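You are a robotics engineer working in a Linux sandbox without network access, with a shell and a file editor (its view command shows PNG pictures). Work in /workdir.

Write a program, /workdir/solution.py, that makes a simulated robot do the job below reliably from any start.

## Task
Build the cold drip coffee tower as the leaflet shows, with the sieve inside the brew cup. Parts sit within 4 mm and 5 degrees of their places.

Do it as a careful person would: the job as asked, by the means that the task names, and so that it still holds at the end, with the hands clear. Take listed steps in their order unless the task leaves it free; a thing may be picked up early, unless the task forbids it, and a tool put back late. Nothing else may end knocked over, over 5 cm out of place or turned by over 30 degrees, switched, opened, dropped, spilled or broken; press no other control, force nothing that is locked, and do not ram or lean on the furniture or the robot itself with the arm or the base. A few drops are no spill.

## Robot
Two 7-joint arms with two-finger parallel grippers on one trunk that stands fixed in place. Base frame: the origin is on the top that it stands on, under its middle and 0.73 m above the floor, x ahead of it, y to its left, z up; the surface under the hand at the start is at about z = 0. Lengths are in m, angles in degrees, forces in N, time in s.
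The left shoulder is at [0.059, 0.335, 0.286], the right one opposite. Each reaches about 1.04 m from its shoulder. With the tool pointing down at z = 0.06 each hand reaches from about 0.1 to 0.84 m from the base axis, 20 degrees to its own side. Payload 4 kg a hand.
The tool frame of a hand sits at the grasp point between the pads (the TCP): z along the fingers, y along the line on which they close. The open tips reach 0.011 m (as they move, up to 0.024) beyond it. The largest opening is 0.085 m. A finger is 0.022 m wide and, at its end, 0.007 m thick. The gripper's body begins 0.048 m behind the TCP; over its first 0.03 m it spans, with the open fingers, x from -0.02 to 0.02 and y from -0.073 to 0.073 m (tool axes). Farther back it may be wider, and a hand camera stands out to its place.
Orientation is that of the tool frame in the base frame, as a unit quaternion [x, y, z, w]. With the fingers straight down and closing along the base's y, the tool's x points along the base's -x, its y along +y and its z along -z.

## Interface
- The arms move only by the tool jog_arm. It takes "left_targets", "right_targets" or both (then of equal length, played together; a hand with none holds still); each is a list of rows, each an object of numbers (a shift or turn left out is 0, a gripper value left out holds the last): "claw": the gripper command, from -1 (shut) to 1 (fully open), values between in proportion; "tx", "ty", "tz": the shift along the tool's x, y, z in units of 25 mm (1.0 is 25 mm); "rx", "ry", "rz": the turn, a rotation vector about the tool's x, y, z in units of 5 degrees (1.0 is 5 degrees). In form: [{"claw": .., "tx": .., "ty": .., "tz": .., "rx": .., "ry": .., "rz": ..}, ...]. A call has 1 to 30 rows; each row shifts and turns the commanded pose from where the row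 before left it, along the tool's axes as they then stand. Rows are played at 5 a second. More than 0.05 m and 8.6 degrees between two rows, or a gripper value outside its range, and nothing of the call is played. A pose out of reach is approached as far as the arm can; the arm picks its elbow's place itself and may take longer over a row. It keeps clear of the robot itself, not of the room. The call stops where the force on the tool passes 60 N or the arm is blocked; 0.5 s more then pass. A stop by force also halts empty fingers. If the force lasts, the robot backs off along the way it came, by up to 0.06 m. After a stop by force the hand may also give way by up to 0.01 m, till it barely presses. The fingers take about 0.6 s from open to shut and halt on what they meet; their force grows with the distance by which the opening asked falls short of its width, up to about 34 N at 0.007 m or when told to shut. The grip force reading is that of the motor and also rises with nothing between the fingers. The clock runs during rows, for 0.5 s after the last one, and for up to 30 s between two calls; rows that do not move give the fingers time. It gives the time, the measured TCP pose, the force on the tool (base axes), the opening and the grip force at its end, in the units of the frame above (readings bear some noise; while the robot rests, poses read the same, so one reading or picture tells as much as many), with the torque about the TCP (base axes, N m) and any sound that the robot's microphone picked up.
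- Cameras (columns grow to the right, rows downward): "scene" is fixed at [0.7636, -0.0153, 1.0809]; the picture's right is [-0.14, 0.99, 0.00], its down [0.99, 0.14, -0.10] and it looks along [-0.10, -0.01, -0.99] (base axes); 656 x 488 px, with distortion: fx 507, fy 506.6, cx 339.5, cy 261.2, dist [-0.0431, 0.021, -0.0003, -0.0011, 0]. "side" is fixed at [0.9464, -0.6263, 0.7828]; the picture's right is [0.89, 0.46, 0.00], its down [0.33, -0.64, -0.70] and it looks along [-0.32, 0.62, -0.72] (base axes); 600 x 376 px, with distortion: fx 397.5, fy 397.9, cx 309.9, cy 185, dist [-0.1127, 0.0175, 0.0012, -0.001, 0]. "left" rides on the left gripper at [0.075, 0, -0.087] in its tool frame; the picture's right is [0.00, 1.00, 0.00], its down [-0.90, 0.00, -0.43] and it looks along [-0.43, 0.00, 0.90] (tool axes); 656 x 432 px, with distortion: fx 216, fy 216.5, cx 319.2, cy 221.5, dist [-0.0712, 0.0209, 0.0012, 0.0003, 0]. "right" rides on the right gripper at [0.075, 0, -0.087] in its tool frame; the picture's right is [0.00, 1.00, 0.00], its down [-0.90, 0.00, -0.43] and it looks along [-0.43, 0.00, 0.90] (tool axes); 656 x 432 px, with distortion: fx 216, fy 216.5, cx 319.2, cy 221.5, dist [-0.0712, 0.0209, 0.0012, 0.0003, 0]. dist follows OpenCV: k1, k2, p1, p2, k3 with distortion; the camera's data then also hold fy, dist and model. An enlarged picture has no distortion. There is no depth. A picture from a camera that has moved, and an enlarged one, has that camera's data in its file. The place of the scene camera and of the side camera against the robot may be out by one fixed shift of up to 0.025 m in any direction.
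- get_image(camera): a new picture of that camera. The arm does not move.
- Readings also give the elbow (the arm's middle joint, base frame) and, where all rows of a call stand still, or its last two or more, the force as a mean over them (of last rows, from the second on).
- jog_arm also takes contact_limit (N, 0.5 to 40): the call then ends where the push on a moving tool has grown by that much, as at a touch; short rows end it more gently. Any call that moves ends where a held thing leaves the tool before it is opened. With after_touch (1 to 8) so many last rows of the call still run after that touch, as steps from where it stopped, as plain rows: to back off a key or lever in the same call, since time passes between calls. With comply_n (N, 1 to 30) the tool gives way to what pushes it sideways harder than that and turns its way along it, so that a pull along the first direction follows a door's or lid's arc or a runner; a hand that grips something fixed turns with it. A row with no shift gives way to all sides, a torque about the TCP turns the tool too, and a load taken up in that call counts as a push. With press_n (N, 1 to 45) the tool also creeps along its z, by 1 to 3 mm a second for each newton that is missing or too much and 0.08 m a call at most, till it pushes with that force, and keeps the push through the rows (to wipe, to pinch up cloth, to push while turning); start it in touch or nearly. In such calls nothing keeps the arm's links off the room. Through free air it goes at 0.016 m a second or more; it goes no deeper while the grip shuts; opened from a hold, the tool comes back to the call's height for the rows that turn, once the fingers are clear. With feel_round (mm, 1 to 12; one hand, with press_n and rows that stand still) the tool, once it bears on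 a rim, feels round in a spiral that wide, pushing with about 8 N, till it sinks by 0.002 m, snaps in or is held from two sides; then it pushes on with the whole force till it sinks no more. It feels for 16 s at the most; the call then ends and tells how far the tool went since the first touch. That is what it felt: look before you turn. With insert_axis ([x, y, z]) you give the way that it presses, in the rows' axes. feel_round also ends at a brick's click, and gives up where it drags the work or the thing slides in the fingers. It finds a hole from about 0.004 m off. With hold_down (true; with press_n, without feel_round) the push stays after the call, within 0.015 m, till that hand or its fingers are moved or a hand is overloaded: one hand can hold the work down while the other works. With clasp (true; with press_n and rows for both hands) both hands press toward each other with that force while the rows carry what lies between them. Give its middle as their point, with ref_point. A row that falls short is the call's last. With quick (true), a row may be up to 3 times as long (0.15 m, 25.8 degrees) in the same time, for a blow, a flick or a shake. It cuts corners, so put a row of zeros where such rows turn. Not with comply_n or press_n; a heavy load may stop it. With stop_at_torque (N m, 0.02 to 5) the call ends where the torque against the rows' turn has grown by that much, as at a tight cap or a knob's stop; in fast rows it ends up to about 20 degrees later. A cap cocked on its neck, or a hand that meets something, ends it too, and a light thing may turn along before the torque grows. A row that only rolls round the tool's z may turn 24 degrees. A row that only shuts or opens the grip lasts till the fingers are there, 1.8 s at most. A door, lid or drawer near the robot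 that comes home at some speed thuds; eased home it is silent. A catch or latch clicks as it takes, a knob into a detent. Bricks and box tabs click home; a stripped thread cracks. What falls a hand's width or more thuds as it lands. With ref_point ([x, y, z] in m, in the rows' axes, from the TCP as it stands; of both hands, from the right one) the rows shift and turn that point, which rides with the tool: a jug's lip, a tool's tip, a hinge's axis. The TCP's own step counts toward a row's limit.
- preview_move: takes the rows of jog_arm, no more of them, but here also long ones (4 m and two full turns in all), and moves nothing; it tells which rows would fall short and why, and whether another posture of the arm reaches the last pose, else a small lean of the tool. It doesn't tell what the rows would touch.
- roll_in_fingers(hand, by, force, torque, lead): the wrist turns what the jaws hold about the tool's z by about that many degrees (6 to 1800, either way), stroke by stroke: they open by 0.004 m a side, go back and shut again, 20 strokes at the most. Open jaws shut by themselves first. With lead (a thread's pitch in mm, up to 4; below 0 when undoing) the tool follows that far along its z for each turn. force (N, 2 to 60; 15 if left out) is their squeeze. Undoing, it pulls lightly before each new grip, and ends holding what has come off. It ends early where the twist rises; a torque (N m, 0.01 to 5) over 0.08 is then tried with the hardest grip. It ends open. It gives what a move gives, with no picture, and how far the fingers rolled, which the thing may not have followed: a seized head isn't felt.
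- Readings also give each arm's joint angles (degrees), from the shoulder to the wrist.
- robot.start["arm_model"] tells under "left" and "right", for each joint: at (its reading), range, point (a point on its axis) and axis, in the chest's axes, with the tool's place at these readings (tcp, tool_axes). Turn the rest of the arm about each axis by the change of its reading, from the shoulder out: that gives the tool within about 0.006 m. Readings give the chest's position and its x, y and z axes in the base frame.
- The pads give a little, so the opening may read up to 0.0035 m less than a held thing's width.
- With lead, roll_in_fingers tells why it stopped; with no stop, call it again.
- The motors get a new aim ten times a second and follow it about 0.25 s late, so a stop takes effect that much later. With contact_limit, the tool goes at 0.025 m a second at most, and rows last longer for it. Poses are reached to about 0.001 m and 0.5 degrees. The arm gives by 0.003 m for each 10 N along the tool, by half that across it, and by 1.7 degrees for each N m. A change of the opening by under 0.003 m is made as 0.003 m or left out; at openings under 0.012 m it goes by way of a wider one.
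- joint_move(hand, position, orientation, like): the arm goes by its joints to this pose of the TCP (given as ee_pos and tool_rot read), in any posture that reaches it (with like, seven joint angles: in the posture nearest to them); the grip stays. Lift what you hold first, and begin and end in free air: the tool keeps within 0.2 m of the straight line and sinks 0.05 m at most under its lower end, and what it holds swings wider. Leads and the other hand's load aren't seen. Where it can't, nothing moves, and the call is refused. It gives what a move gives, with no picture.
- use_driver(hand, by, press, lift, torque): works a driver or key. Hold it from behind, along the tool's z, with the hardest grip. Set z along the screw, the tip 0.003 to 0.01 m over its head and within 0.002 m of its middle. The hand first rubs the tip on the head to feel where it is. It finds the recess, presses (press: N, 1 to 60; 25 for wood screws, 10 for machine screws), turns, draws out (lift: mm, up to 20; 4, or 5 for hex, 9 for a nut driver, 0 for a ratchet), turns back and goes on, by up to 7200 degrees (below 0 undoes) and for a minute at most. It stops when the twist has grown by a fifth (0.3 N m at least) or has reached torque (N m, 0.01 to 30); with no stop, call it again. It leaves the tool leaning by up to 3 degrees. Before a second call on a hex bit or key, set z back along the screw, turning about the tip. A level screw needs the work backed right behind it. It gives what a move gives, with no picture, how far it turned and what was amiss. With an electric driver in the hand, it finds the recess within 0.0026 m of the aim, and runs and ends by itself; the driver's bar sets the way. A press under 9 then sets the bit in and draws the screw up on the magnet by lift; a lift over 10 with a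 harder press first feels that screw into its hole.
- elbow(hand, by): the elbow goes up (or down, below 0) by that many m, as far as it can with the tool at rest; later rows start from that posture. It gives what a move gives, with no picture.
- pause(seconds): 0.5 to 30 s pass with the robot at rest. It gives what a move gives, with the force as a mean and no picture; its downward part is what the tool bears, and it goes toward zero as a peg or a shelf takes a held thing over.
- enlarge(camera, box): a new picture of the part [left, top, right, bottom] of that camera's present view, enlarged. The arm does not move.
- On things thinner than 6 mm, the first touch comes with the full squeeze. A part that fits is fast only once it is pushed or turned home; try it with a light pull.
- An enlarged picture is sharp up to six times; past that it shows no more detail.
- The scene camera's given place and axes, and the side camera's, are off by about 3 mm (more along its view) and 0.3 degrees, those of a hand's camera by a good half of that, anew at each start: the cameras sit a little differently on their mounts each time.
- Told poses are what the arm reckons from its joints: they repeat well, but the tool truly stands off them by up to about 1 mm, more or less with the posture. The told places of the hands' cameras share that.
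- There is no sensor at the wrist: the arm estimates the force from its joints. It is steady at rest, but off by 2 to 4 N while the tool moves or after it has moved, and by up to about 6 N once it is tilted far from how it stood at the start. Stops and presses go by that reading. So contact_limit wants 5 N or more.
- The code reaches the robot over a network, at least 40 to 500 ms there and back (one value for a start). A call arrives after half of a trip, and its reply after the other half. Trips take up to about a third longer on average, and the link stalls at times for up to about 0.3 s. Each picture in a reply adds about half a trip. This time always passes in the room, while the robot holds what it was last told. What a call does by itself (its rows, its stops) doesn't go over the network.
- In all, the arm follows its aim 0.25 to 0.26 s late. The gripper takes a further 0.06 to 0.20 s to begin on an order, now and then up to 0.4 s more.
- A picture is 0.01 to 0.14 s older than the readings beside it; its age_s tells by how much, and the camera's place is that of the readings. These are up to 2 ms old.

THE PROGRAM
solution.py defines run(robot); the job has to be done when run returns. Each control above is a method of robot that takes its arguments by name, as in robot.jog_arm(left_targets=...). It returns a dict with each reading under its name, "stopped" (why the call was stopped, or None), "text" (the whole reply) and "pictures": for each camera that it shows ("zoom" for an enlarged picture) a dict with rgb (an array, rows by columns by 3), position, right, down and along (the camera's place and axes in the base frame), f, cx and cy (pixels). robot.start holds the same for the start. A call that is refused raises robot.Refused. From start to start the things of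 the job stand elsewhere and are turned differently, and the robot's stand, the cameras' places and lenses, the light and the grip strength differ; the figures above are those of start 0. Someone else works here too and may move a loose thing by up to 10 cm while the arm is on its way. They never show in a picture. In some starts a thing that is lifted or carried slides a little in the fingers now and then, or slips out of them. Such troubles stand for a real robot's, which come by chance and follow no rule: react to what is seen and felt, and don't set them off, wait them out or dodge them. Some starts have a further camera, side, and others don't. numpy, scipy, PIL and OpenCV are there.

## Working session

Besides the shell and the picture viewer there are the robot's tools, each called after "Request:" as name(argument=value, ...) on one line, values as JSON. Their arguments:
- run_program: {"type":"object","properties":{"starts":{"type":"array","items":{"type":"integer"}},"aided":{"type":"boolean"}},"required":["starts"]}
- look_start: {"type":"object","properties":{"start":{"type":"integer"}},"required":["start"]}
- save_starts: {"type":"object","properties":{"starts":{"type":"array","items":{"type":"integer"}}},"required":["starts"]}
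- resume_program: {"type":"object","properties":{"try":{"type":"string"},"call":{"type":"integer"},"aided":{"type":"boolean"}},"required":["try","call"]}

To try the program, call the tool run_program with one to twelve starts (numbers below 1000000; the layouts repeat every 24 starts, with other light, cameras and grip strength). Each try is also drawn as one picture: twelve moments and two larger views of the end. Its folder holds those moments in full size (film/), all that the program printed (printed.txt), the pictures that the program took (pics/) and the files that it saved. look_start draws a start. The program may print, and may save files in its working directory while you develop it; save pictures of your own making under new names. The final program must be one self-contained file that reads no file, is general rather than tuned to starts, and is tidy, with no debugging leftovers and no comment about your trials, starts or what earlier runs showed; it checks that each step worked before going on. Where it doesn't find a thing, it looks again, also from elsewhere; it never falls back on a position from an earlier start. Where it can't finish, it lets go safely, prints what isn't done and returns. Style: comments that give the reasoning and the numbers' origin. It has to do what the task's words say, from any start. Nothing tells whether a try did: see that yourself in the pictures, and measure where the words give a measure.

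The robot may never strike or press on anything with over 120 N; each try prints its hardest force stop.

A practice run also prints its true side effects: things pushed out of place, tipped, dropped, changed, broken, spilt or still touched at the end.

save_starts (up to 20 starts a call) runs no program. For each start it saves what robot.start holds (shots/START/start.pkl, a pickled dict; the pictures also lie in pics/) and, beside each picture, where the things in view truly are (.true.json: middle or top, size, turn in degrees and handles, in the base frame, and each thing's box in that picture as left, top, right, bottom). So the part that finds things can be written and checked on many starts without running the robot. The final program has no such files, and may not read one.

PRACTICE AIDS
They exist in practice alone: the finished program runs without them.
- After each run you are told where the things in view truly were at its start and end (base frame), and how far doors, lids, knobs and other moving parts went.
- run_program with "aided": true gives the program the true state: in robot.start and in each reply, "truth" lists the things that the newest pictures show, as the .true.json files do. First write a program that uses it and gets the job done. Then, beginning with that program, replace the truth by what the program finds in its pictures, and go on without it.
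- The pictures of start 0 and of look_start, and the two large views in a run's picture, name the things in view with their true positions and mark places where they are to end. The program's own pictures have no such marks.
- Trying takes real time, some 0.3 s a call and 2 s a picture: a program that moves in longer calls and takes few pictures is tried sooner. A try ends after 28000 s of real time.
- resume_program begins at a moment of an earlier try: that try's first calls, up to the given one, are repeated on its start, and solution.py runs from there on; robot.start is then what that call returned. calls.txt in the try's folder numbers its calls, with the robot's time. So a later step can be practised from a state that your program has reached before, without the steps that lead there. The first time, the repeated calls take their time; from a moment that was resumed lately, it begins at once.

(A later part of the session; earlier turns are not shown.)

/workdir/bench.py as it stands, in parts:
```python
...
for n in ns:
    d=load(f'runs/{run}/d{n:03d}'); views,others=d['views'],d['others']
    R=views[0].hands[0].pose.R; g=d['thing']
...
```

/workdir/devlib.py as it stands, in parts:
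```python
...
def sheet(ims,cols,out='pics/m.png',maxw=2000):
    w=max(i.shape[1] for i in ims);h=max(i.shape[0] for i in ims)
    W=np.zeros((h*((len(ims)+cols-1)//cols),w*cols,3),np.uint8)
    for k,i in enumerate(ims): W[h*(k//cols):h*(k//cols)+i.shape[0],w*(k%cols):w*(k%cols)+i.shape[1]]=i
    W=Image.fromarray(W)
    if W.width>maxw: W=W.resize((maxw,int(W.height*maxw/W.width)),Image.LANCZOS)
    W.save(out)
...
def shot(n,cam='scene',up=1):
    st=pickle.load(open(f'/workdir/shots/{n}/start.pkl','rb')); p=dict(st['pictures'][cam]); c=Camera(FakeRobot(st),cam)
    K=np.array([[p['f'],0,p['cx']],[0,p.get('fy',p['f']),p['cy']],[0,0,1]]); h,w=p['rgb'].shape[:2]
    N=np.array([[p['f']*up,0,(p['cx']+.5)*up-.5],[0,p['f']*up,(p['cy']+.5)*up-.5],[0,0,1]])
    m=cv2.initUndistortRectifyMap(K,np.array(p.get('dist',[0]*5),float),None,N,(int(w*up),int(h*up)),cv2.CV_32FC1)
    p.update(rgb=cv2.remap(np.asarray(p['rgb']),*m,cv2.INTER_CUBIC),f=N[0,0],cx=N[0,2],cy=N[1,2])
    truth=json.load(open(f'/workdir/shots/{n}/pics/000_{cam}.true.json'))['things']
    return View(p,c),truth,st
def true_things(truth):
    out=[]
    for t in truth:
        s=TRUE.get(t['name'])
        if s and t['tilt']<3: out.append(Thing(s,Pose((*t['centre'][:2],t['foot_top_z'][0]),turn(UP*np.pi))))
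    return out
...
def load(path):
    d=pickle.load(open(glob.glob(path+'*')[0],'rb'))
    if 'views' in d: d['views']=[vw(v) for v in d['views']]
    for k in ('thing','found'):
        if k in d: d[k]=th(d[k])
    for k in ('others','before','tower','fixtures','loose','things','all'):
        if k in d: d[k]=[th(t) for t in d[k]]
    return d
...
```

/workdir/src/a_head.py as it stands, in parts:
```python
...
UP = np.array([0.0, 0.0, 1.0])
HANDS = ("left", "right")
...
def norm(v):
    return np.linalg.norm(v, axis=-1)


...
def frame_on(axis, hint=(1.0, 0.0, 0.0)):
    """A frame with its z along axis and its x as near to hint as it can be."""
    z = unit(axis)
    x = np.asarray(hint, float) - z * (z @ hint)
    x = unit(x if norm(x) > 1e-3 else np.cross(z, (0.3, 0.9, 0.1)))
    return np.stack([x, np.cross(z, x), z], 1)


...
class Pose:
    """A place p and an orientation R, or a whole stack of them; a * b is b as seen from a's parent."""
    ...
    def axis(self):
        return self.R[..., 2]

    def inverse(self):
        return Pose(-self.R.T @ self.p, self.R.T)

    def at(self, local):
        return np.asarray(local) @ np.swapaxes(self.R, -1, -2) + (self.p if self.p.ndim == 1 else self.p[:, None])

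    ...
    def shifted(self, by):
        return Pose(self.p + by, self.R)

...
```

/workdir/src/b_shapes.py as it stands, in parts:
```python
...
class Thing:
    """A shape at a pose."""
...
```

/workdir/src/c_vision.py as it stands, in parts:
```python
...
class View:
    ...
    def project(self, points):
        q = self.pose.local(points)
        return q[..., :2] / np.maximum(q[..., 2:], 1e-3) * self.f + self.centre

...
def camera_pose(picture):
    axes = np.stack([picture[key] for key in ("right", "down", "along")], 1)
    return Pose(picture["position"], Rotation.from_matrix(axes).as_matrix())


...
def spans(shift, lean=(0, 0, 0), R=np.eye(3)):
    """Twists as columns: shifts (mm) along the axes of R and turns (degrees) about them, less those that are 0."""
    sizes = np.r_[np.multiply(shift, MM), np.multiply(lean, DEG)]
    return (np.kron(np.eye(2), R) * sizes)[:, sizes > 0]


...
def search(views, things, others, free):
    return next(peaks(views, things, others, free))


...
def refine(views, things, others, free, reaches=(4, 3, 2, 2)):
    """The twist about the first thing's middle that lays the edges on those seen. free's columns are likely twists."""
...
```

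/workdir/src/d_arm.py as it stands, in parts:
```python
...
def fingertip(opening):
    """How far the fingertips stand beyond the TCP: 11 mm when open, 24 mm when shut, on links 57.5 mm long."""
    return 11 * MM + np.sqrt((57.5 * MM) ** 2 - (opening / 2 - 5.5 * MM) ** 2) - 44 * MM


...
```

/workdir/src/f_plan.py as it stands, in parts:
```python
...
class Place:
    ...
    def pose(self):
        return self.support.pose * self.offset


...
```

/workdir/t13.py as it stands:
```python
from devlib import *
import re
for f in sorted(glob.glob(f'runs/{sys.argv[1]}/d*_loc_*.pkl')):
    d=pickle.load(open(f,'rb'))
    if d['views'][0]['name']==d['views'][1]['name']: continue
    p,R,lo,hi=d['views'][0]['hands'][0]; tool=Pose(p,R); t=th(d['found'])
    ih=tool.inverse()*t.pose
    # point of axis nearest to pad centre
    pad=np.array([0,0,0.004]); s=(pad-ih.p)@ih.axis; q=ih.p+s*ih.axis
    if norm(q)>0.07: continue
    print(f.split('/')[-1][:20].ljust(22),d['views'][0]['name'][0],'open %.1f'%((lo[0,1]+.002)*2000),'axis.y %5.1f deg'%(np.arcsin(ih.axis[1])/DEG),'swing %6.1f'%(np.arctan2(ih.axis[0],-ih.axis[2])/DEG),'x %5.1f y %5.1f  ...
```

```bash
cd /workdir; grep -h calibrate runs/01[234]*/log.txt | cut -c1-250; sed -n 21,72p runs/014_start2/log.txt | cut -c1-200; python t13.py 013_start2 | head -20
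```

```text
  35.5 calibrate left base [549.9 -24.1  11.7] tilt 0.0 [-0.56 -1.46 -4.36] [-0.27 -0.1  -0.01] [0.84 0.94 0.37 0.92] [-0.17  0.04 -0.02] [ 0.95  0.04 -0.24] [-0.7  -0.75  0.36] [-0.08  0.68 -0.18]
  62.0 calibrate right base [551.7 -27.5   7.8] tilt 0.0 [ 0.78 -1.35 -0.44] [-0.25  0.03 -0.04] [0.83 0.9  0.85 0.84] [-0.06 -0.2   0.23] [ 0.15  0.06 -0.25] [ 0.05  0.1  -0.06] [-0.14  0.05  0.07]
  35.9 calibrate left base [550.  75.   8.] tilt 0.0 [-0.38 -1.   -1.62] [-0.07  0.01  0.02] [0.82 0.87 0.85 0.89] [-0.19  0.08  0.01] [ 0.23  0.05 -0.13] [-0.04 -0.11  0.18] [ 0.   -0.03 -0.07]
  61.5 calibrate right base [550.2  71.3   8.2] tilt 0.0 [ 1.31 -0.08 -4.72] [-0.25  0.11  0.01] [0.82 0.37 0.4  0.84] [ 0.86 -0.1   0.47] [-0.21  0.14 -0.33] [ 0.27  0.59 -0.38] [-0.93 -0.63  0.23]
  35.1 calibrate left base [549.5 -25.2   8.7] tilt 0.0 [-1.23 -2.78 -1.57] [-0.16 -0.11  0.01] [0.85 0.94 0.9  0.93] [-0.04 -0.08  0.12] [-0.02  0.03 -0.2 ] [ 0.05 -0.   -0.04] [0.01 0.06 0.11]
  62.0 calibrate right base [551.7 -27.4   7.3] tilt 0.0 [ 0.72 -1.53  0.02] [-0.24  0.02 -0.04] [0.84 0.9  0.85 0.83] [-0.08 -0.13  0.12] [-0.    0.01 -0.18] [ 0.14 -0.05  0.11] [-0.06  0.16 -0.04]
  37.1 calibrate left base [549.5 -25.2   8.9] tilt 0.0 [-1.23 -2.74 -1.85] [-0.18 -0.12  0.01] [0.85 0.94 0.9  0.93] [-0.21 -0.13  0.06] [ 0.14  0.1  -0.22] [-0.03 -0.05 -0.06] [0.11 0.09 0.19]
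  64.3 calibrate right base [551.6 -27.4   7.2] tilt 0.0 [ 0.72 -1.51  0.09] [-0.22  0.02 -0.04] [0.84 0.9  0.85 0.84] [-0.09 -0.13  0.12] [ 0.01  0.06 -0.18] [ 0.09 -0.08  0.11] [-0.01  0.14 -0.03]
  71.8 stand None
  71.8 CHOOSE ('right', 'carafe [ 487.7 -213.2    9.5] tilt 0.0', 'tilt 0', array([ 0.  ,  0.  , 85.77]), 'slack', 0.008, 'cost 0.05') 0.6s
  88.2   grip right 62.0 -> 61.9 0.0
  93.1   locate d002 carafe [ 488.7 -212.4    9. ] tilt 0.2 moved [ 1.01  0.98 -0.55] 0.2deg agr [0.87 0.88] shifts [0. 0. 0.] [0. 0. 0.] 0.5s
  93.1   locate d003 carafe [ 488.7 -212.3    9. ] tilt 0.2 moved [-0.01  0.01  0.  ] 0.0deg agr [0.87 0.88] shifts [0. 0. 0.] [0. 0. 0.] 0.6s
  93.1   confirm - [('ring', 0.44), ('cup', 0.72), ('sieve', 0.68)]  []
 102.1   feel right left 1.2 F [-1.9  2.6 -0.8] j [  1  36 -21 103  17  44  -1] 
 104.8   grip right 0.0 -> 45.6 41.6
 113.7     move left [0.56 0.23 0.12] err 2.4 mm 0.40 deg j [ -4  48  10  82 -43  76   8] pred [-42  75   7] strain 0.00
 114.5   grip left 85.0 -> 85.1 0.0
 114.5   locate d004 carafe [550.2 -28.5  62.1] tilt 0.7 moved [ 0.58 -2.26 -0.67] 0.8deg agr [0.82 0.73] shifts [ 0.02 -0.31 -0.45] [-0.01  0.25 -0.08] 0.6s
 118.9   locate d005 carafe [551.1 -25.9  38.2] tilt 0.5 moved [-0.11  0.21 -0.13] 0.4deg agr [0.85 0.71] shifts [-0.2  -0.29 -0.3 ] [ 0.15  0.21 -0.21] 0.6s
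 122.9   feel right left 0.4 F [-2.4  1.6 -0.9] j [ 20  49 -24  72  20  63  -1] 
 122.9   locate d006 carafe [550.7 -26.3  28.2] tilt 0.1 moved [ 0.1   0.12 -0.17] 0.2deg agr [0.83 0.71] shifts [ 0.05 -0.2  -0.7 ] [-0.03  0.15 -0.24] 0.5s
 122.9   insert True miss 0.3
 125.4   grip right 53.6 -> 53.5 0.0
 130.0   locate d007 carafe [550.6 -26.4  28.3] tilt 0.1 moved [0.15 0.02 0.24] 0.1deg agr [0.87 0.76] shifts [-0.01 -0.22 -0.29] [ 0.01  0.2  -0.17] 0.6s
 130.0 PLACED carafe [550.7 -26.4  28. ] tilt 0.0 cpu 8 real 165
 130.0 CHOOSE ('right', 'long post [ 696.  -340.3    7.6] tilt 0.0', 'tilt 8', array([  1.29,   0.  , 124.15]), 'slack', 0.008, 'cost 0.69') 0.7s
 136.2   grip right 38.0 -> 38.4 0.1
 141.4   locate d008 long post [ 695.4 -336.6    9.5] tilt 0.2 moved [-0.44  3.91  1.82] 0.2deg agr [0.86 0.86] shifts [0. 0. 0.] [0. 0. 0.] 0.4s
 141.4   locate d009 long post [ 695.4 -336.6    9.5] tilt 0.2 moved [-0.01  0.    0.01] 0.0deg agr [0.86 0.86] shifts [0. 0. 0.] [0. 0. 0.] 0.4s
 141.4   confirm - [('ring', 0.24), ('cup', 0.57), ('sieve', 0.75), ('long post', 0.81), ('long post', 0.05)]  []
 150.5   feel right left 1.9 F [ 0.2 -1.8  0.7] j [-15  52 -26  64  16  63  38] 
 152.4   grip right 0.0 -> 22.1 41.8
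 167.7   grip left 85.0 -> 85.1 0.0
 167.7   locate d010 long post [582.  -80.5  57.4] tilt 0.1 moved [ 1.39 -1.31 -0.12] 0.4deg agr [0.76 0.86] shifts [-0.06 -0.11  0.01] [ 0.06  0.12 -0.43] 0.5s
 171.9   locate d011 long post [580.5 -78.2  33.9] tilt 0.0 moved [ 0.08  0.06 -0.31] 0.1deg agr [0.77 0.77] shifts [ 0.01 -0.15 -0.3 ] [-0.01  0.18 -0.54] 0.4s
 178.8   feel right left 0.2 F [-2.4 -0.1 -0.8] j [ 10  43 -26  81  19  53   6] 
 178.8   locate d012 long post [580.2 -78.5  14.1] tilt 0.1 moved [0.12 0.01 0.1 ] 0.1deg agr [0.75 0.74] shifts [-0.04 -0.12 -0.55] [ 0.04  0.14 -0.61] 0.4s
 178.8   insert True miss 0.4
 181.1   grip right 30.1 -> 30.5 0.1
 185.7   locate d013 long post [580.5 -78.4  13.5] tilt 0.2 moved [ 0.3   0.08 -0.56] 0.2deg agr [0.86 0.78] shifts [-0.04 -0.01 -0.05] [ 0.06  0.01 -0.72] 0.4s
 185.7 PLACED long post [580.6 -78.2  14. ] tilt 0.0 cpu 7 real 238
 185.7 CHOOSE ('right', 'long post [ 695.1 -275.9    7.7] tilt 0.0', 'tilt 8', array([  1.29,   0.  , 124.15]), 'slack', 0.008, 'cost 0.69') 0.1s
 191.6   grip right 38.0 -> 38.4 0.2
 196.0   locate d014 long post [ 694.9 -276.4    8.8] tilt 0.3 moved [ 0.14 -0.59  1.12] 0.3deg agr [0.79 0.84] shifts [0. 0. 0.] [0. 0. 0.] 0.4s
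 196.0   locate d015 long post [ 695.1 -276.5    8.9] tilt 0.2 moved [ 0.1  -0.02  0.02] 0.1deg agr [0.8  0.84] shifts [0. 0. 0.] [0. 0. 0.] 0.3s
 196.0   confirm - [('ring', 0.65), ('cup', 0.71), ('sieve', 0.54), ('long post', 0.83)]  []
 205.1   feel right left 0.6 F [ 0.6 -0.6  0.4] j [ -4  49 -17  67  14  58   2] 
 207.3   grip right 0.0 -> 21.6 41.7
 220.5   grip left 85.0 -> 85.1 0.0
 220.5   locate d016 long post [579.7  24.9  58.2] tilt 0.7 moved [ 0.53 -2.06  0.08] 0.5deg agr [0.73 0.77] shifts [ 0.36  0.01 -0.36] [-0.11 -0.   -0.17] 0.5s
 224.1   locate d017 long post [580.3  25.8  34. ] tilt 0.2 moved [-0.23  0.05  0.03] 0.1deg agr [0.8  0.72] shifts [ 0.27  0.42 -0.2 ] [-0.06 -0.09 -0.29] 0.4s
 231.1   feel right left 0.3 F [-0.9 -1.8 -0.1] j [ 23  48 -22  70  19  57  -2] 
 231.1   locate d018 long post [581.2  25.5  13.7] tilt 0.4 moved [ 0.01  0.13 -0.32] 0.1deg agr [0.8  0.71] shifts [ 0.22 -0.21 -0.39] [-0.05  0.04 -0.11] 0.4s
 231.1   insert True miss 0.8
 233.5   grip right 29.6 -> 29.1 0.1
 238.1   locate d019 long post [580.9  25.   13.3] tilt 0.2 moved [ 0.44 -0.06 -0.67] 0.2deg agr [0.85 0.81] shifts [ 0.13  0.09 -0.27] [-0.1  -0.07 -0.22] 0.4s
 238.1 PLACED long post [580.9  25.2  14. ] tilt 0.0 cpu 7 real 315
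 238.1 CHOOSE ('right', 'long post [ 695.  -396.9    7.9] tilt 0.0', 'tilt 8', array([  1.29,   0.  , 124.15]), 'slack', 0.008, 'cost 0.69') 0.0s
 242.7     move left [0.42 0.52 0.34] err 2.1 mm 0.61 deg j [-18  13  14  86  -4  81  62] pred [-3 81 61] strain 0.00
d004_loc_carafe.pkl    r open 45.0 axis.y   0.1 deg swing    0.3 x   0.2 y   2.7 s  82.4
d005_loc_carafe.pkl    r open 45.0 axis.y   0.1 deg swing    0.2 x  -0.0 y   2.6 s  82.4
d006_loc_carafe.pkl    r open 45.0 axis.y   0.2 deg swing    0.1 x   0.1 y   2.5 s  82.8
d007_loc_carafe.pkl    r open 54.0 axis.y   0.1 deg swing    0.1 x   0.2 y   2.8 s 172.7
d010_loc_long_post.p   r open 22.0 axis.y   0.3 deg swing    8.3 x   1.0 y   2.9 s 119.5
d011_loc_long_post.p   r open 22.0 axis.y   0.3 deg swing    8.3 x   1.0 y   2.8 s 119.9
d012_loc_long_post.p   r open 22.0 axis.y   0.1 deg swing    8.3 x   0.6 y   2.3 s 120.1
d013_loc_long_post.p   r open 30.0 axis.y   0.3 deg swing    8.6 x  14.7 y   4.1 s 209.2
d016_loc_long_post.p   r open 22.0 axis.y   0.2 deg swing    8.7 x   2.2 y   1.8 s 133.2
d017_loc_long_post.p   r open 22.0 axis.y   0.5 deg swing    8.3 x   1.1 y   2.3 s 133.4
d018_loc_long_post.p   r open 22.0 axis.y   0.4 deg swing    8.2 x   0.9 y   2.0 s 133.5
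d019_loc_long_post.p   r open 30.0 axis.y   0.4 deg swing    8.5 x  14.6 y   3.0 s 223.1
d022_loc_long_post.p   r open 22.0 axis.y   0.3 deg swing    8.2 x  -1.3 y   2.6 s 119.3
d023_loc_long_post.p   r open 22.0 axis.y   0.5 deg swing    8.2 x  -1.4 y   2.6 s 120.2
d024_loc_long_post.p   r open 22.0 axis.y   0.5 deg swing    8.2 x  -1.2 y   3.0 s 120.3
d025_loc_long_post.p   r open 30.0 axis.y   0.4 deg swing    8.5 x  12.4 y   2.9 s 208.7
d028_loc_ring.pkl      r open 52.0 axis.y   0.4 deg swing    0.5 x  -0.3 y  53.7 s  13.1
d029_loc_ring.pkl      r open 52.0 axis.y   0.0 deg swing    0.5 x  -0.1 y  53.9 s  14.0
d030_loc_ring.pkl      r open 52.0 axis.y   0.2 deg swing    0.5 x   0.3 y  53.1 s  14.0
d031_loc_ring.pkl      r open 61.0 axis.y   0.2 deg swing    1.0 x   0.9 y  55.0 s 105.3
```

```bash
cd /workdir; cat > t14.py <<'E'
from devlib import *
ims=[]
for run,n in (('014_start2',11),('014_start2',8),('014_start2',68),('014_start2',53)):
    d=load(f'runs/{run}/d{n:03d}'); v=d['views'][0]; v.shift=0*v.shift
    h=v.hands[0]; op=2*(h.low[0,1]+.002)
    im=(v.rgb**0.5*255).astype(np.uint8).copy()
    for y in (-op/2,0,op/2):
        P=h.pose.at(np.array([[0.011,y,z] for z in np.linspace(-0.02,fingertip(op),12)]))
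        for p in v.project(P): cv2.circle(im,tuple(np.round(p*16).astype(int)),20,(255,0,0),-1,cv2.LINE_AA,4)
    cv2.putText(im,f'{n} {v.camera.name} {op*1000:.0f}',(3,14),0,0.5,(255,255,0),1); ims.append(im)
sheet(ims,2)
E
python t14.py
```

```text
(no output)
```

View /workdir/pics/m.png

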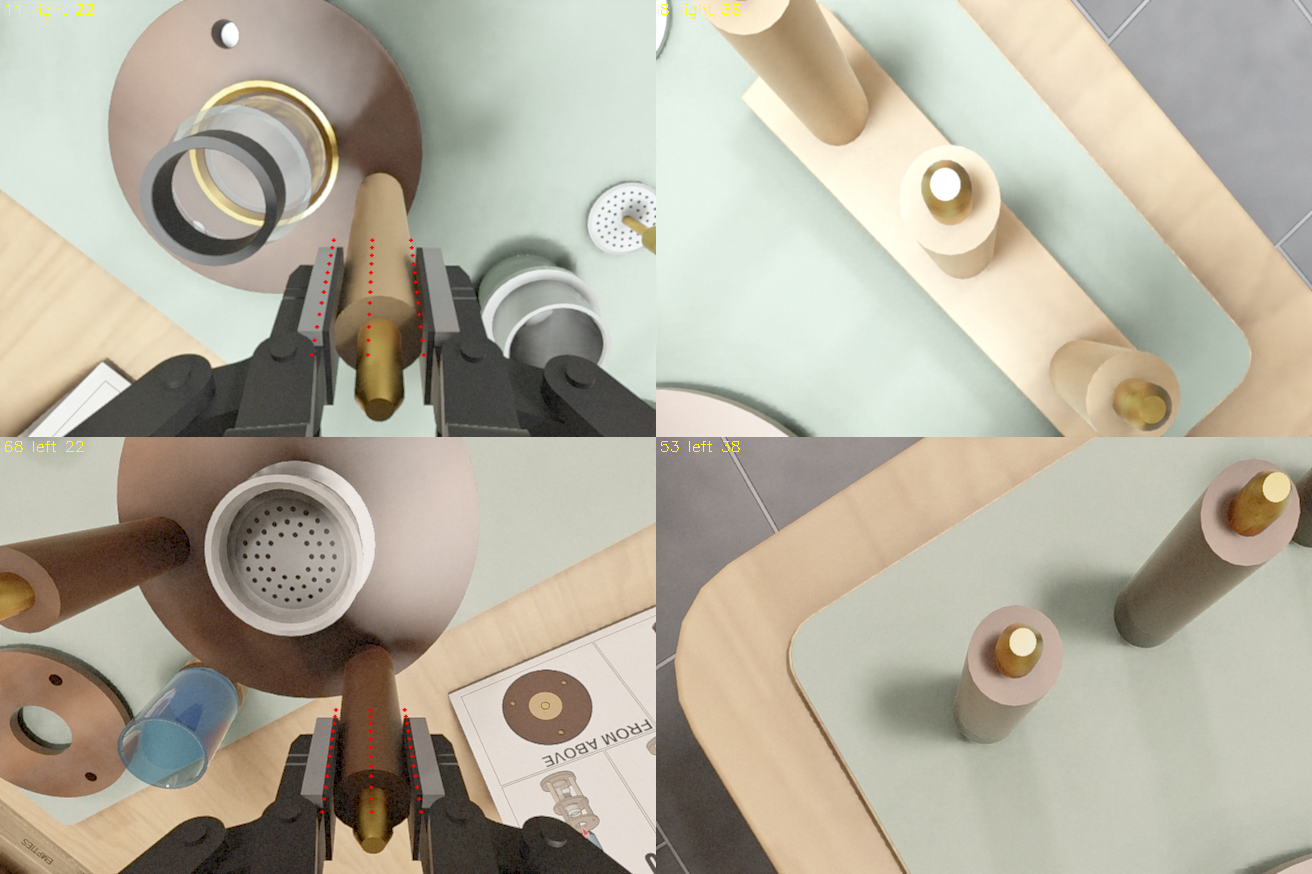

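```bash
cd /workdir; ls runs/014_start2/pics | head -40 | tr '\n' ' '; head -50 runs/014_start2/calls.txt | cut -c1-150; python - <<'E'
from devlib import *
import glob
for f in sorted(glob.glob('runs/014_start2/pics/*_zoom.json'))[:16]:
    p=json.load(open(f)); print(f[-13:],np.round(p['position'],4),np.round(p['right'],3),np.round(p['along'],3),round(p['f']),round(p['cx']),round(p['cy']),p.get('age_s'))
E
```

```text
000_left.json 000_left.png 000_right.json 000_right.png 000_scene.json 000_scene.png 000_side.json 000_side.png 007_zoom.json 007_zoom.png 008_zoom.json 008_zoom.png 009_zoom.json 009_zoom.png 010_zoom.json 010_zoom.png 011_zoom.json 011_zoom.png 015_zoom.json 015_zoom.png 016_zoom.json 016_zoom.png 019_zoom.json 019_zoom.png 021_zoom.json 021_zoom.png 024_zoom.json 024_zoom.png 031_zoom.json 031_zoom.png 032_zoom.json 032_zoom.png 035_zoom.json 035_zoom.png 037_zoom.json 037_zoom.png 040_zoom.json 040_zoom.png 047_zoom.json 047_zoom.png 1 1.8 s jog_arm
2 7.0 s jog_arm
3 8.0 s jog_arm
4 13.2 s jog_arm
5 13.3 s enlarge
6 13.5 s enlarge
7 13.7 s enlarge
8 13.8 s enlarge
9 14.0 s enlarge
10 22.9 s jog_arm
11 24.7 s jog_arm
12 24.8 s enlarge
13 25.4 s enlarge
14 28.8 s jog_arm
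15 28.9 s enlarge
16 32.8 s jog_arm
17 32.8 s enlarge
18 37.1 s jog_arm
19 37.2 s enlarge
20 39.8 s jog_arm
21 44.6 s jog_arm
22 49.9 s jog_arm
23 51.9 s jog_arm
24 51.9 s enlarge
25 52.5 s enlarge
26 56.0 s jog_arm
27 56.0 s enlarge
28 59.9 s jog_arm
29 60.0 s enlarge
30 64.3 s jog_arm
31 64.4 s enlarge
32 67.3 s jog_arm
33 71.8 s jog_arm
34 88.2 s jog_arm
35 91.1 s jog_arm
36 91.2 s enlarge
37 93.1 s jog_arm
38 93.2 s enlarge
39 94.6 s enlarge
40 97.4 s jog_arm
41 98.4 s jog_arm
42 99.3 s jog_arm
43 102.1 s jog_arm
44 103.1 s jog_arm
45 104.8 s jog_arm
46 107.2 s jog_arm
47 110.2 s jog_arm
48 113.7 s jog_arm
49 114.5 s jog_arm
50 114.6 s enlarge
007_zoom.json [0.6697 0.1424 1.1033] [-0.997 -0.074  0.   ] [ 0.012 -0.155 -0.988] 482 339 262 0.043
008_zoom.json [0.6697 0.1424 1.1033] [-0.997 -0.074  0.   ] [ 0.012 -0.155 -0.988] 1222 214 561 0.05
009_zoom.json [0.6697 0.1424 1.1033] [-0.997 -0.074  0.   ] [ 0.012 -0.155 -0.988] 1193 231 345 0.033
010_zoom.json [0.6697 0.1424 1.1033] [-0.997 -0.074  0.   ] [ 0.012 -0.155 -0.988] 1152 247 128 0.05
011_zoom.json [0.6697 0.1424 1.1033] [-0.997 -0.074  0.   ] [ 0.012 -0.155 -0.988] 1118 264 -34 0.044
015_zoom.json [ 0.4895 -0.0568  0.3078] [-0.26   0.966 -0.001] [ 0.417  0.111 -0.902] 388 328 341 0.031
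016_zoom.json [ 0.4894 -0.0569  0.3081] [-0.26   0.966 -0.002] [ 0.417  0.111 -0.902] 666 287 389 0.038
019_zoom.json [ 0.5614 -0.0518  0.3204] [-1.     0.002 -0.   ] [ 0.001  0.233 -0.972] 692 304 332 0.049
021_zoom.json [ 0.6368 -0.0379  0.3072] [-0.002 -1.     0.004] [-0.434 -0.003 -0.901] 684 370 356 0.028
024_zoom.json [0.5272 0.0913 0.2904] [0.966 0.259 0.006] [ 0.162 -0.586 -0.794] 648 348 421 0.03
031_zoom.json [ 0.4762 -0.0277  0.3067] [-0.001  1.     0.005] [ 0.433  0.005 -0.902] 383 328 342 0.038
032_zoom.json [ 0.4762 -0.0276  0.3069] [-0.001  1.     0.005] [ 0.433  0.005 -0.901] 678 335 376 0.032
035_zoom.json [ 0.5477 -0.0143  0.3165] [0.966 0.257 0.002] [ 0.062 -0.226 -0.972] 674 324 363 0.033
037_zoom.json [ 0.6235 -0.0077  0.3063] [ 0.258 -0.966 -0.001] [-0.418 -0.111 -0.902] 673 316 383 0.048
040_zoom.json [ 0.5505 -0.1613  0.2859] [-1.    -0.    -0.002] [ 0.002  0.608 -0.794] 667 329 392 0.051
047_zoom.json [ 0.5045 -0.2272  0.2917] [ 0.502 -0.865 -0.005] [-0.374 -0.212 -0.903] 819 387 614 0.025
```

```bash
cd /workdir; python - <<'E'
from devlib import *
v,truth,st=shot(2)
for t in truth[:6]: print(t)
tt=true_things(truth)
for f in sorted(glob.glob('runs/014_start2/d*_loc_*.pkl')):
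    d=load(f[:-4])
    if d['views'][0].camera.name!=d['views'][1].camera.name: continue
    t=d['found']
    c=[x for x in tt if x.shape is t.shape and norm(x.middle-t.middle)<0.008]
    if not c or norm(d['thing'].middle-t.middle)>0.0005: continue
    for v in d['views']:
        h=v.hands[0].pose
        true=Thing(t.shape,Pose(c[0].pose.p,frame_on(UP,t.pose.R[:,0])))
        v.camera.offset=np.zeros(3)
        fr=frame_on(true.middle-v.pose.p)
        g=search([v],[true],d['others'],spans((6,6,0)))[0]
        tw=refine([v],[g],d['others'],spans((3,3,0.01)))
        e=(g.middle+tw[:3]-true.middle)*1000
        print(f[-22:-4],v.camera.name,'seen-true',e[:2].round(1),'tool y',h.R[:2,1].round(2),'in tool',(e@h.R)[:2].round(1),'cam',v.pose.p.round(2))
E
```

```text
{'name': 'long post', 'centre': [0.695, -0.275, 0.085], 'size': [0.022, 0.022, 0.152], 'yaw': 90.0, 'tilt': 0, 'foot_top_z': [0.009, 0.161], 'box': [332, 125, 342, 157]}
{'name': 'short post', 'centre': [0.695, 0.225, 0.058], 'size': [0.022, 0.022, 0.099], 'yaw': 90.0, 'tilt': 0, 'foot_top_z': [0.008, 0.107], 'box': [313, 365, 325, 378]}
{'name': 'long post', 'centre': [0.695, -0.335, 0.085], 'size': [0.022, 0.022, 0.152], 'yaw': 90.0, 'tilt': 0, 'foot_top_z': [0.009, 0.161], 'box': [334, 98, 345, 131]}
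{'name': 'short post', 'centre': [0.695, 0.285, 0.058], 'size': [0.022, 0.022, 0.099], 'yaw': 90.0, 'tilt': 0, 'foot_top_z': [0.008, 0.107], 'box': [310, 392, 323, 408]}
{'name': 'long post', 'centre': [0.695, -0.395, 0.085], 'size': [0.022, 0.022, 0.152], 'yaw': 90.0, 'tilt': 0, 'foot_top_z': [0.009, 0.161], 'box': [337, 72, 346, 107]}
{'name': 'short post', 'centre': [0.695, 0.345, 0.058], 'size': [0.022, 0.022, 0.099], 'yaw': 90.0, 'tilt': 0, 'foot_top_z': [0.008, 0.107], 'box': [308, 421, 320, 439]}
t2/d003_loc_carafe right seen-true [ 1.9 -2.3] tool y [ 0.5  -0.86] in tool [0.5 2.9] cam [ 0.51 -0.23  0.29]
t2/d003_loc_carafe right seen-true [ 1.7 -2.2] tool y [ 0.49 -0.87] in tool [0.3 2.8] cam [ 0.56 -0.18  0.27]
d009_loc_long_post right seen-true [ 1.7 -2.5] tool y [ 0.71 -0.71] in tool [-0.6  3. ] cam [ 0.68 -0.36  0.34]
d009_loc_long_post right seen-true [ 1.6 -2.3] tool y [ 0.71 -0.71] in tool [-0.5  2.8] cam [ 0.73 -0.31  0.32]
d015_loc_long_post right seen-true [ 1.5 -2.7] tool y [ 0.26 -0.97] in tool [0.7 3. ] cam [ 0.68 -0.27  0.34]
d015_loc_long_post right seen-true [ 1.8 -2.4] tool y [ 0.26 -0.97] in tool [1.1 2.8] cam [ 0.75 -0.27  0.32]
d021_loc_long_post right seen-true [ 1.7 -3.1] tool y [ 0. -1.] in tool [1.7 3.1] cam [ 0.68 -0.4   0.34]
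d021_loc_long_post right seen-true [ 1.6 -2.4] tool y [ 0. -1.] in tool [1.6 2.4] cam [ 0.75 -0.4   0.32]
art2/d027_loc_ring right seen-true [ 1.8 -2.5] tool y [ 0.5  -0.87] in tool [0.3 3.1] cam [ 0.52 -0.32  0.24]
art2/d027_loc_ring right seen-true [ 1.5 -2.3] tool y [ 0.5  -0.87] in tool [0.2 2.7] cam [ 0.57 -0.27  0.22]
tart2/d033_loc_cup right seen-true [ 1.7 -2.3] tool y [ 0.5  -0.87] in tool [0.3 2.8] cam [ 0.61 -0.21  0.26]
tart2/d033_loc_cup right seen-true [ 1.7 -2.5] tool y [ 0.5  -0.87] in tool [0.3 3. ] cam [ 0.66 -0.16  0.24]
rt2/d038_loc_sieve right seen-true [ 1.8 -2.7] tool y [ 0.5  -0.86] in tool [0.2 3.2] cam [ 0.68 -0.21  0.27]
rt2/d038_loc_sieve right seen-true [ 1.5 -2.5] tool y [ 0.49 -0.87] in tool [0.1 2.9] cam [ 0.73 -0.16  0.24]
rt2/d039_loc_sieve right seen-true [ 1.8 -2.7] tool y [ 0.5  -0.86] in tool [0.2 3.2] cam [ 0.68 -0.21  0.27]
rt2/d039_loc_sieve right seen-true [ 1.5 -2.5] tool y [ 0.49 -0.87] in tool [0.1 2.9] cam [ 0.73 -0.16  0.24]
rt2/d042_loc_sieve right seen-true [ 5.2 -6. ] tool y [ 0.26 -0.97] in tool [3.5 7.2] cam [ 0.68 -0.19  0.26]
rt2/d042_loc_sieve right seen-true [ 5.3 -5.7] tool y [ 0.25 -0.97] in tool [3.7 6.8] cam [ 0.74 -0.19  0.25]
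art2/d048_loc_dish left seen-true [0.  1.3] tool y [-0.26 -0.97] in tool [-0.3 -1.2] cam [0.67 0.19 0.24]
art2/d048_loc_dish left seen-true [-0.8 -0.4] tool y [-0.26 -0.97] in tool [-0.6  0.6] cam [0.67 0.12 0.22]
054_loc_short_post left seen-true [-0.5 -1. ] tool y [-0.5  -0.86] in tool [0.1 1.2] cam [0.67 0.38 0.3 ]
054_loc_short_post left seen-true [-0.8 -0.4] tool y [-0.5  -0.87] in tool [-0.5  0.8] cam [0.72 0.34 0.28]
060_loc_short_post left seen-true [-0.2 -0.5] tool y [-0.5  -0.87] in tool [0.1 0.6] cam [0.69 0.31 0.3 ]
060_loc_short_post left seen-true [-0.7 -0.1] tool y [-0.5  -0.87] in tool [-0.6  0.4] cam [0.74 0.26 0.28]
066_loc_short_post left seen-true [-0.2 -0.5] tool y [-0.26 -0.97] in tool [-0.   0.6] cam [0.7  0.21 0.29]
066_loc_short_post left seen-true [-0.8 -0.2] tool y [-0.26 -0.97] in tool [-0.8  0.4] cam [0.77 0.21 0.27]
art2/d072_loc_ring left seen-true [ 0.2 -0.3] tool y [ 0.5  -0.87] in tool [0.  0.3] cam [0.52 0.33 0.24]
art2/d072_loc_ring left seen-true [-0.4 -0.8] tool y [ 0.5  -0.87] in tool [-0.7  0.5] cam [0.57 0.38 0.22]
d078_loc_reservoir right seen-true [ 1.9 -2.6] tool y [ 0.71 -0.71] in tool [-0.5  3.2] cam [0.45 0.17 0.31]
d078_loc_reservoir right seen-true [ 1.8 -2.1] tool y [ 0.71 -0.71] in tool [-0.2  2.8] cam [0.52 0.17 0.29]
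tart2/d084_loc_lid left seen-true [-0.3 -0.5] tool y [-0.87 -0.5 ] in tool [0.3 0.5] cam [0.67 0.15 0.26]
tart2/d084_loc_lid left seen-true [-0.5 -0.3] tool y [-0.86 -0.5 ] in tool [-0.   0.6] cam [0.73 0.1  0.24]
tart2/d086_loc_lid left seen-true [-0.3 -1.9] tool y [-0.86 -0.5 ] in tool [1.4 1.2] cam [0.68 0.15 0.25]
tart2/d086_loc_lid left seen-true [-0.4 -1.5] tool y [-0.86 -0.5 ] in tool [1.  1.1] cam [0.73 0.1  0.23]
tart2/d088_loc_lid left seen-true [-1.3 -0.6] tool y [-0.97 -0.26] in tool [0.2 1.4] cam [0.72 0.06 0.25]
tart2/d088_loc_lid left seen-true [-1.5 -1.3] tool y [-0.97 -0.26] in tool [0.8 1.7] cam [0.72 0.13 0.23]
```

```bash
cd /workdir; python - <<'E'
from devlib import *
for f in sorted(glob.glob('runs/014_start2/d*_loc_*.pkl'))[::7]:
    d=load(f[:-4])
    for v in d['views']:
        h=v.hands[0].pose.shifted(-v.camera.offset)
        m=h.inverse()*v.told
        print(f[-22:-4],v.camera.name[0],(m.p*1000).round(2),m.axis.round(4),m.R[:,0].round(4),'tool y',h.R[:,1].round(2))
for n in (0,1,2,3,28):
    v,truth,st=shot(n)
    for s in HANDS:
        m=Pose(st[s+'_ee_pos'],Rotation.from_quat(st[s+'_tool_rot']).as_matrix()).inverse()*camera_pose(st['pictures'][s]); print(n,s,(m.p*1000).round(2),m.axis.round(4))
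E
```

```text
t2/d002_loc_carafe r [ 75.29   2.62 -86.88] [-0.4296 -0.0013  0.903 ] [-0.0022  1.      0.0004] tool y [ 0.5  -0.86 -0.  ]
t2/d002_loc_carafe r [ 75.01   2.13 -87.03] [-0.4286  0.0009  0.9035] [ 0.0004  1.     -0.0008] tool y [ 0.49 -0.87 -0.  ]
d009_loc_long_post r [ 74.63   2.5  -87.32] [-0.4292  0.0007  0.9032] [-0.0011  1.     -0.0013] tool y [ 0.71 -0.71 -0.  ]
d009_loc_long_post r [ 74.23   2.28 -86.35] [-0.4292 -0.0005  0.9032] [-0.0014  1.     -0.0001] tool y [ 0.71 -0.71  0.  ]
d016_loc_long_post r [ 74.57   2.17 -86.87] [-0.4298  0.0007  0.9029] [ 0.0007  1.     -0.0005] tool y [ 0.7  -0.72 -0.01]
d016_loc_long_post l [ 74.64  -0.33 -87.58] [-0.4302  0.0006  0.9027] [-0.      1.     -0.0006] tool y [ 0.47 -0.8   0.38]
d023_loc_long_post r [ 74.54   2.42 -86.74] [-0.4297 -0.0004  0.903 ] [-0.0008  1.      0.0001] tool y [ 0.7  -0.71  0.01]
d023_loc_long_post l [ 74.8    0.51 -87.72] [-0.4304 -0.0008  0.9026] [-0.0014  1.      0.0002] tool y [-0.15 -0.84  0.52]
art2/d030_loc_ring r [ 75.27   2.38 -86.62] [-0.4312 -0.0013  0.9022] [-0.0014  1.      0.0008] tool y [ 0.49 -0.87 -0.  ]
art2/d030_loc_ring l [ 74.8    0.07 -87.22] [-0.4322 -0.0011  0.9018] [-0.0015  1.      0.0006] tool y [-0.05 -0.75  0.66]
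tart2/d037_loc_cup r [ 74.37   2.83 -86.63] [-0.4302 -0.0009  0.9027] [-0.0023  1.     -0.0001] tool y [ 0.71 -0.71  0.01]
tart2/d037_loc_cup l [ 74.21   0.21 -87.35] [-0.4301 -0.      0.9028] [-0.0012  1.     -0.0006] tool y [ 0.46 -0.75  0.48]
rt2/d045_loc_sieve r [ 74.31   2.95 -86.51] [-0.4301 -0.0014  0.9028] [-0.002   1.      0.0006] tool y [ 0.71 -0.71  0.04]
rt2/d045_loc_sieve l [ 74.72  -0.22 -87.7 ] [-0.4296  0.0006  0.903 ] [-0.0007  1.     -0.001 ] tool y [ 0.69 -0.46  0.55]
art2/d052_loc_dish l [ 74.95   0.41 -87.26] [-0.4297 -0.0018  0.903 ] [-0.0011  1.      0.0015] tool y [-0.71 -0.71 -0.01]
art2/d052_loc_dish r [ 77.16   1.42 -88.22] [-0.4292  0.0001  0.9032] [-0.0004  1.     -0.0003] tool y [-0.47 -0.76 -0.46]
059_loc_short_post l [ 74.88   0.33 -87.95] [-0.4291 -0.0015  0.9032] [-0.0008  1.      0.0012] tool y [-0.5  -0.87  0.  ]
059_loc_short_post l [ 74.52  -0.01 -88.03] [-0.4288  0.0001  0.9034] [-0.0012  1.     -0.0006] tool y [-0.5  -0.87 -0.  ]
066_loc_short_post l [ 74.94   0.44 -87.73] [-0.4302  0.0002  0.9028] [-0.0002  1.     -0.0003] tool y [-0.26 -0.97  0.  ]
066_loc_short_post l [ 74.84   0.05 -87.63] [-0.4304  0.0001  0.9027] [-0.0003  1.     -0.0002] tool y [-0.26 -0.97  0.  ]
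art2/d073_loc_ring l [ 74.6   -0.   -87.92] [-0.4294  0.0005  0.9031] [ 0.0002  1.     -0.0005] tool y [ 0.49 -0.87 -0.  ]
art2/d073_loc_ring r [ 77.3    0.87 -87.61] [-0.4291  0.0006  0.9033] [ 0.0001  1.     -0.0007] tool y [-0.6  -0.71 -0.38]
d080_loc_reservoir r [ 75.14   2.31 -86.57] [-0.4303 -0.0001  0.9027] [-0.0006  1.     -0.0001] tool y [ 0.5  -0.87  0.02]
d080_loc_reservoir l [ 74.68   0.19 -87.63] [-0.4303 -0.0017  0.9027] [-0.0028  1.      0.0006] tool y [ 0.74 -0.41  0.53]
tart2/d087_loc_lid l [ 75.17   0.28 -87.56] [-0.4302 -0.001   0.9028] [-0.0009  1.      0.0007] tool y [-0.97 -0.26  0.01]
tart2/d087_loc_lid l [ 75.14   0.36 -87.57] [-0.4294 -0.      0.9031] [-0.002   1.     -0.0009] tool y [-0.97 -0.26 -0.  ]
tart2/d094_loc_rod l [ 75.66   0.19 -87.69] [-0.4319 -0.0009  0.9019] [-0.0011  1.      0.0005] tool y [-0.97 -0.26  0.  ]
tart2/d094_loc_rod l [ 75.34   0.45 -87.55] [-0.4305 -0.0005  0.9026] [-0.0014  1.     -0.0001] tool y [-0.96 -0.26 -0.  ]
tart2/d101_loc_rod l [ 75.2    0.38 -87.56] [-0.4303 -0.0007  0.9027] [-0.0017  1.      0.    ] tool y [-0.71 -0.7  -0.06]
tart2/d101_loc_rod r [ 77.46   0.92 -87.93] [-0.4293 -0.0017  0.9031] [-0.0002  1.      0.0018] tool y [-0.6  -0.6  -0.54]
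tart2/d108_loc_rod l [ 75.19   0.13 -87.61] [-0.4303  0.0001  0.9027] [-0.0004  1.     -0.0003] tool y [-0.71 -0.7  -0.1 ]
tart2/d108_loc_rod r [ 77.46   0.92 -87.93] [-0.4293 -0.0018  0.9031] [-0.0002  1.      0.0019] tool y [-0.6  -0.6  -0.54]
tart2/d115_loc_rod l [ 75.49   0.49 -87.88] [-0.4299 -0.0021  0.9029] [-0.0013  1.      0.0017] tool y [-0.72 -0.69 -0.11]
tart2/d115_loc_rod r [ 76.45   1.6  -88.24] [-0.4283  0.0001  0.9036] [ 0.0001  1.     -0.0001] tool y [-0.07 -0.68 -0.73]
tart2/d122_loc_rod l [ 75.05   0.42 -87.59] [-0.4286  0.0004  0.9035] [-0.0004  1.     -0.0006] tool y [-0.72 -0.69 -0.12]
tart2/d122_loc_rod r [ 76.45   1.6  -88.24] [-0.4284  0.0001  0.9036] [ 0.0002  1.     -0.    ] tool y [-0.07 -0.68 -0.73]
tart2/d129_loc_rod l [ 75.17   0.46 -87.86] [-0.4285  0.      0.9035] [-0.0025  1.     -0.0012] tool y [-0.86 -0.5   0.09]
tart2/d129_loc_rod l [ 75.03   0.31 -87.65] [-0.43    0.0005  0.9028] [-0.0018  1.     -0.0014] tool y [-0.87 -0.49  0.09]
tart2/d140_loc_rod l [ 75.06   0.26 -87.41] [-0.4312  0.0004  0.9022] [-0.0006  1.     -0.0007] tool y [-0.97 -0.26 -0.  ]
tart2/d140_loc_rod l [ 75.19   0.35 -87.29] [-0.4291  0.0007  0.9033] [-0.0001  1.     -0.0009] tool y [-0.97 -0.26 -0.  ]
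0 left [ 75.   -0.4 -87.4] [-0.4306 -0.0022  0.9026]
0 right [ 73.92  -1.35 -86.95] [-0.4299 -0.0012  0.9029]
1 left [ 75.    -0.45 -87.7 ] [-0.4291  0.0004  0.9032]
1 right [ 73.1   0.6 -86.9] [-0.4303  0.0009  0.9027]
2 left [ 75.3  -0.3 -87.7] [-0.4304 -0.0006  0.9026]
2 right [ 73.7  -2.  -86.6] [-0.4309  0.0004  0.9024]
3 left [ 75.3   -0.23 -87.3 ] [-0.4306  0.0027  0.9026]
3 right [ 73.93  -1.8  -86.55] [-0.4293  0.0016  0.9032]
28 left [ 75.4   0.  -87.8] [-0.4304 -0.0005  0.9026]
28 right [ 75.9   -2.18 -86.9 ] [-0.4308 -0.0011  0.9024]
```

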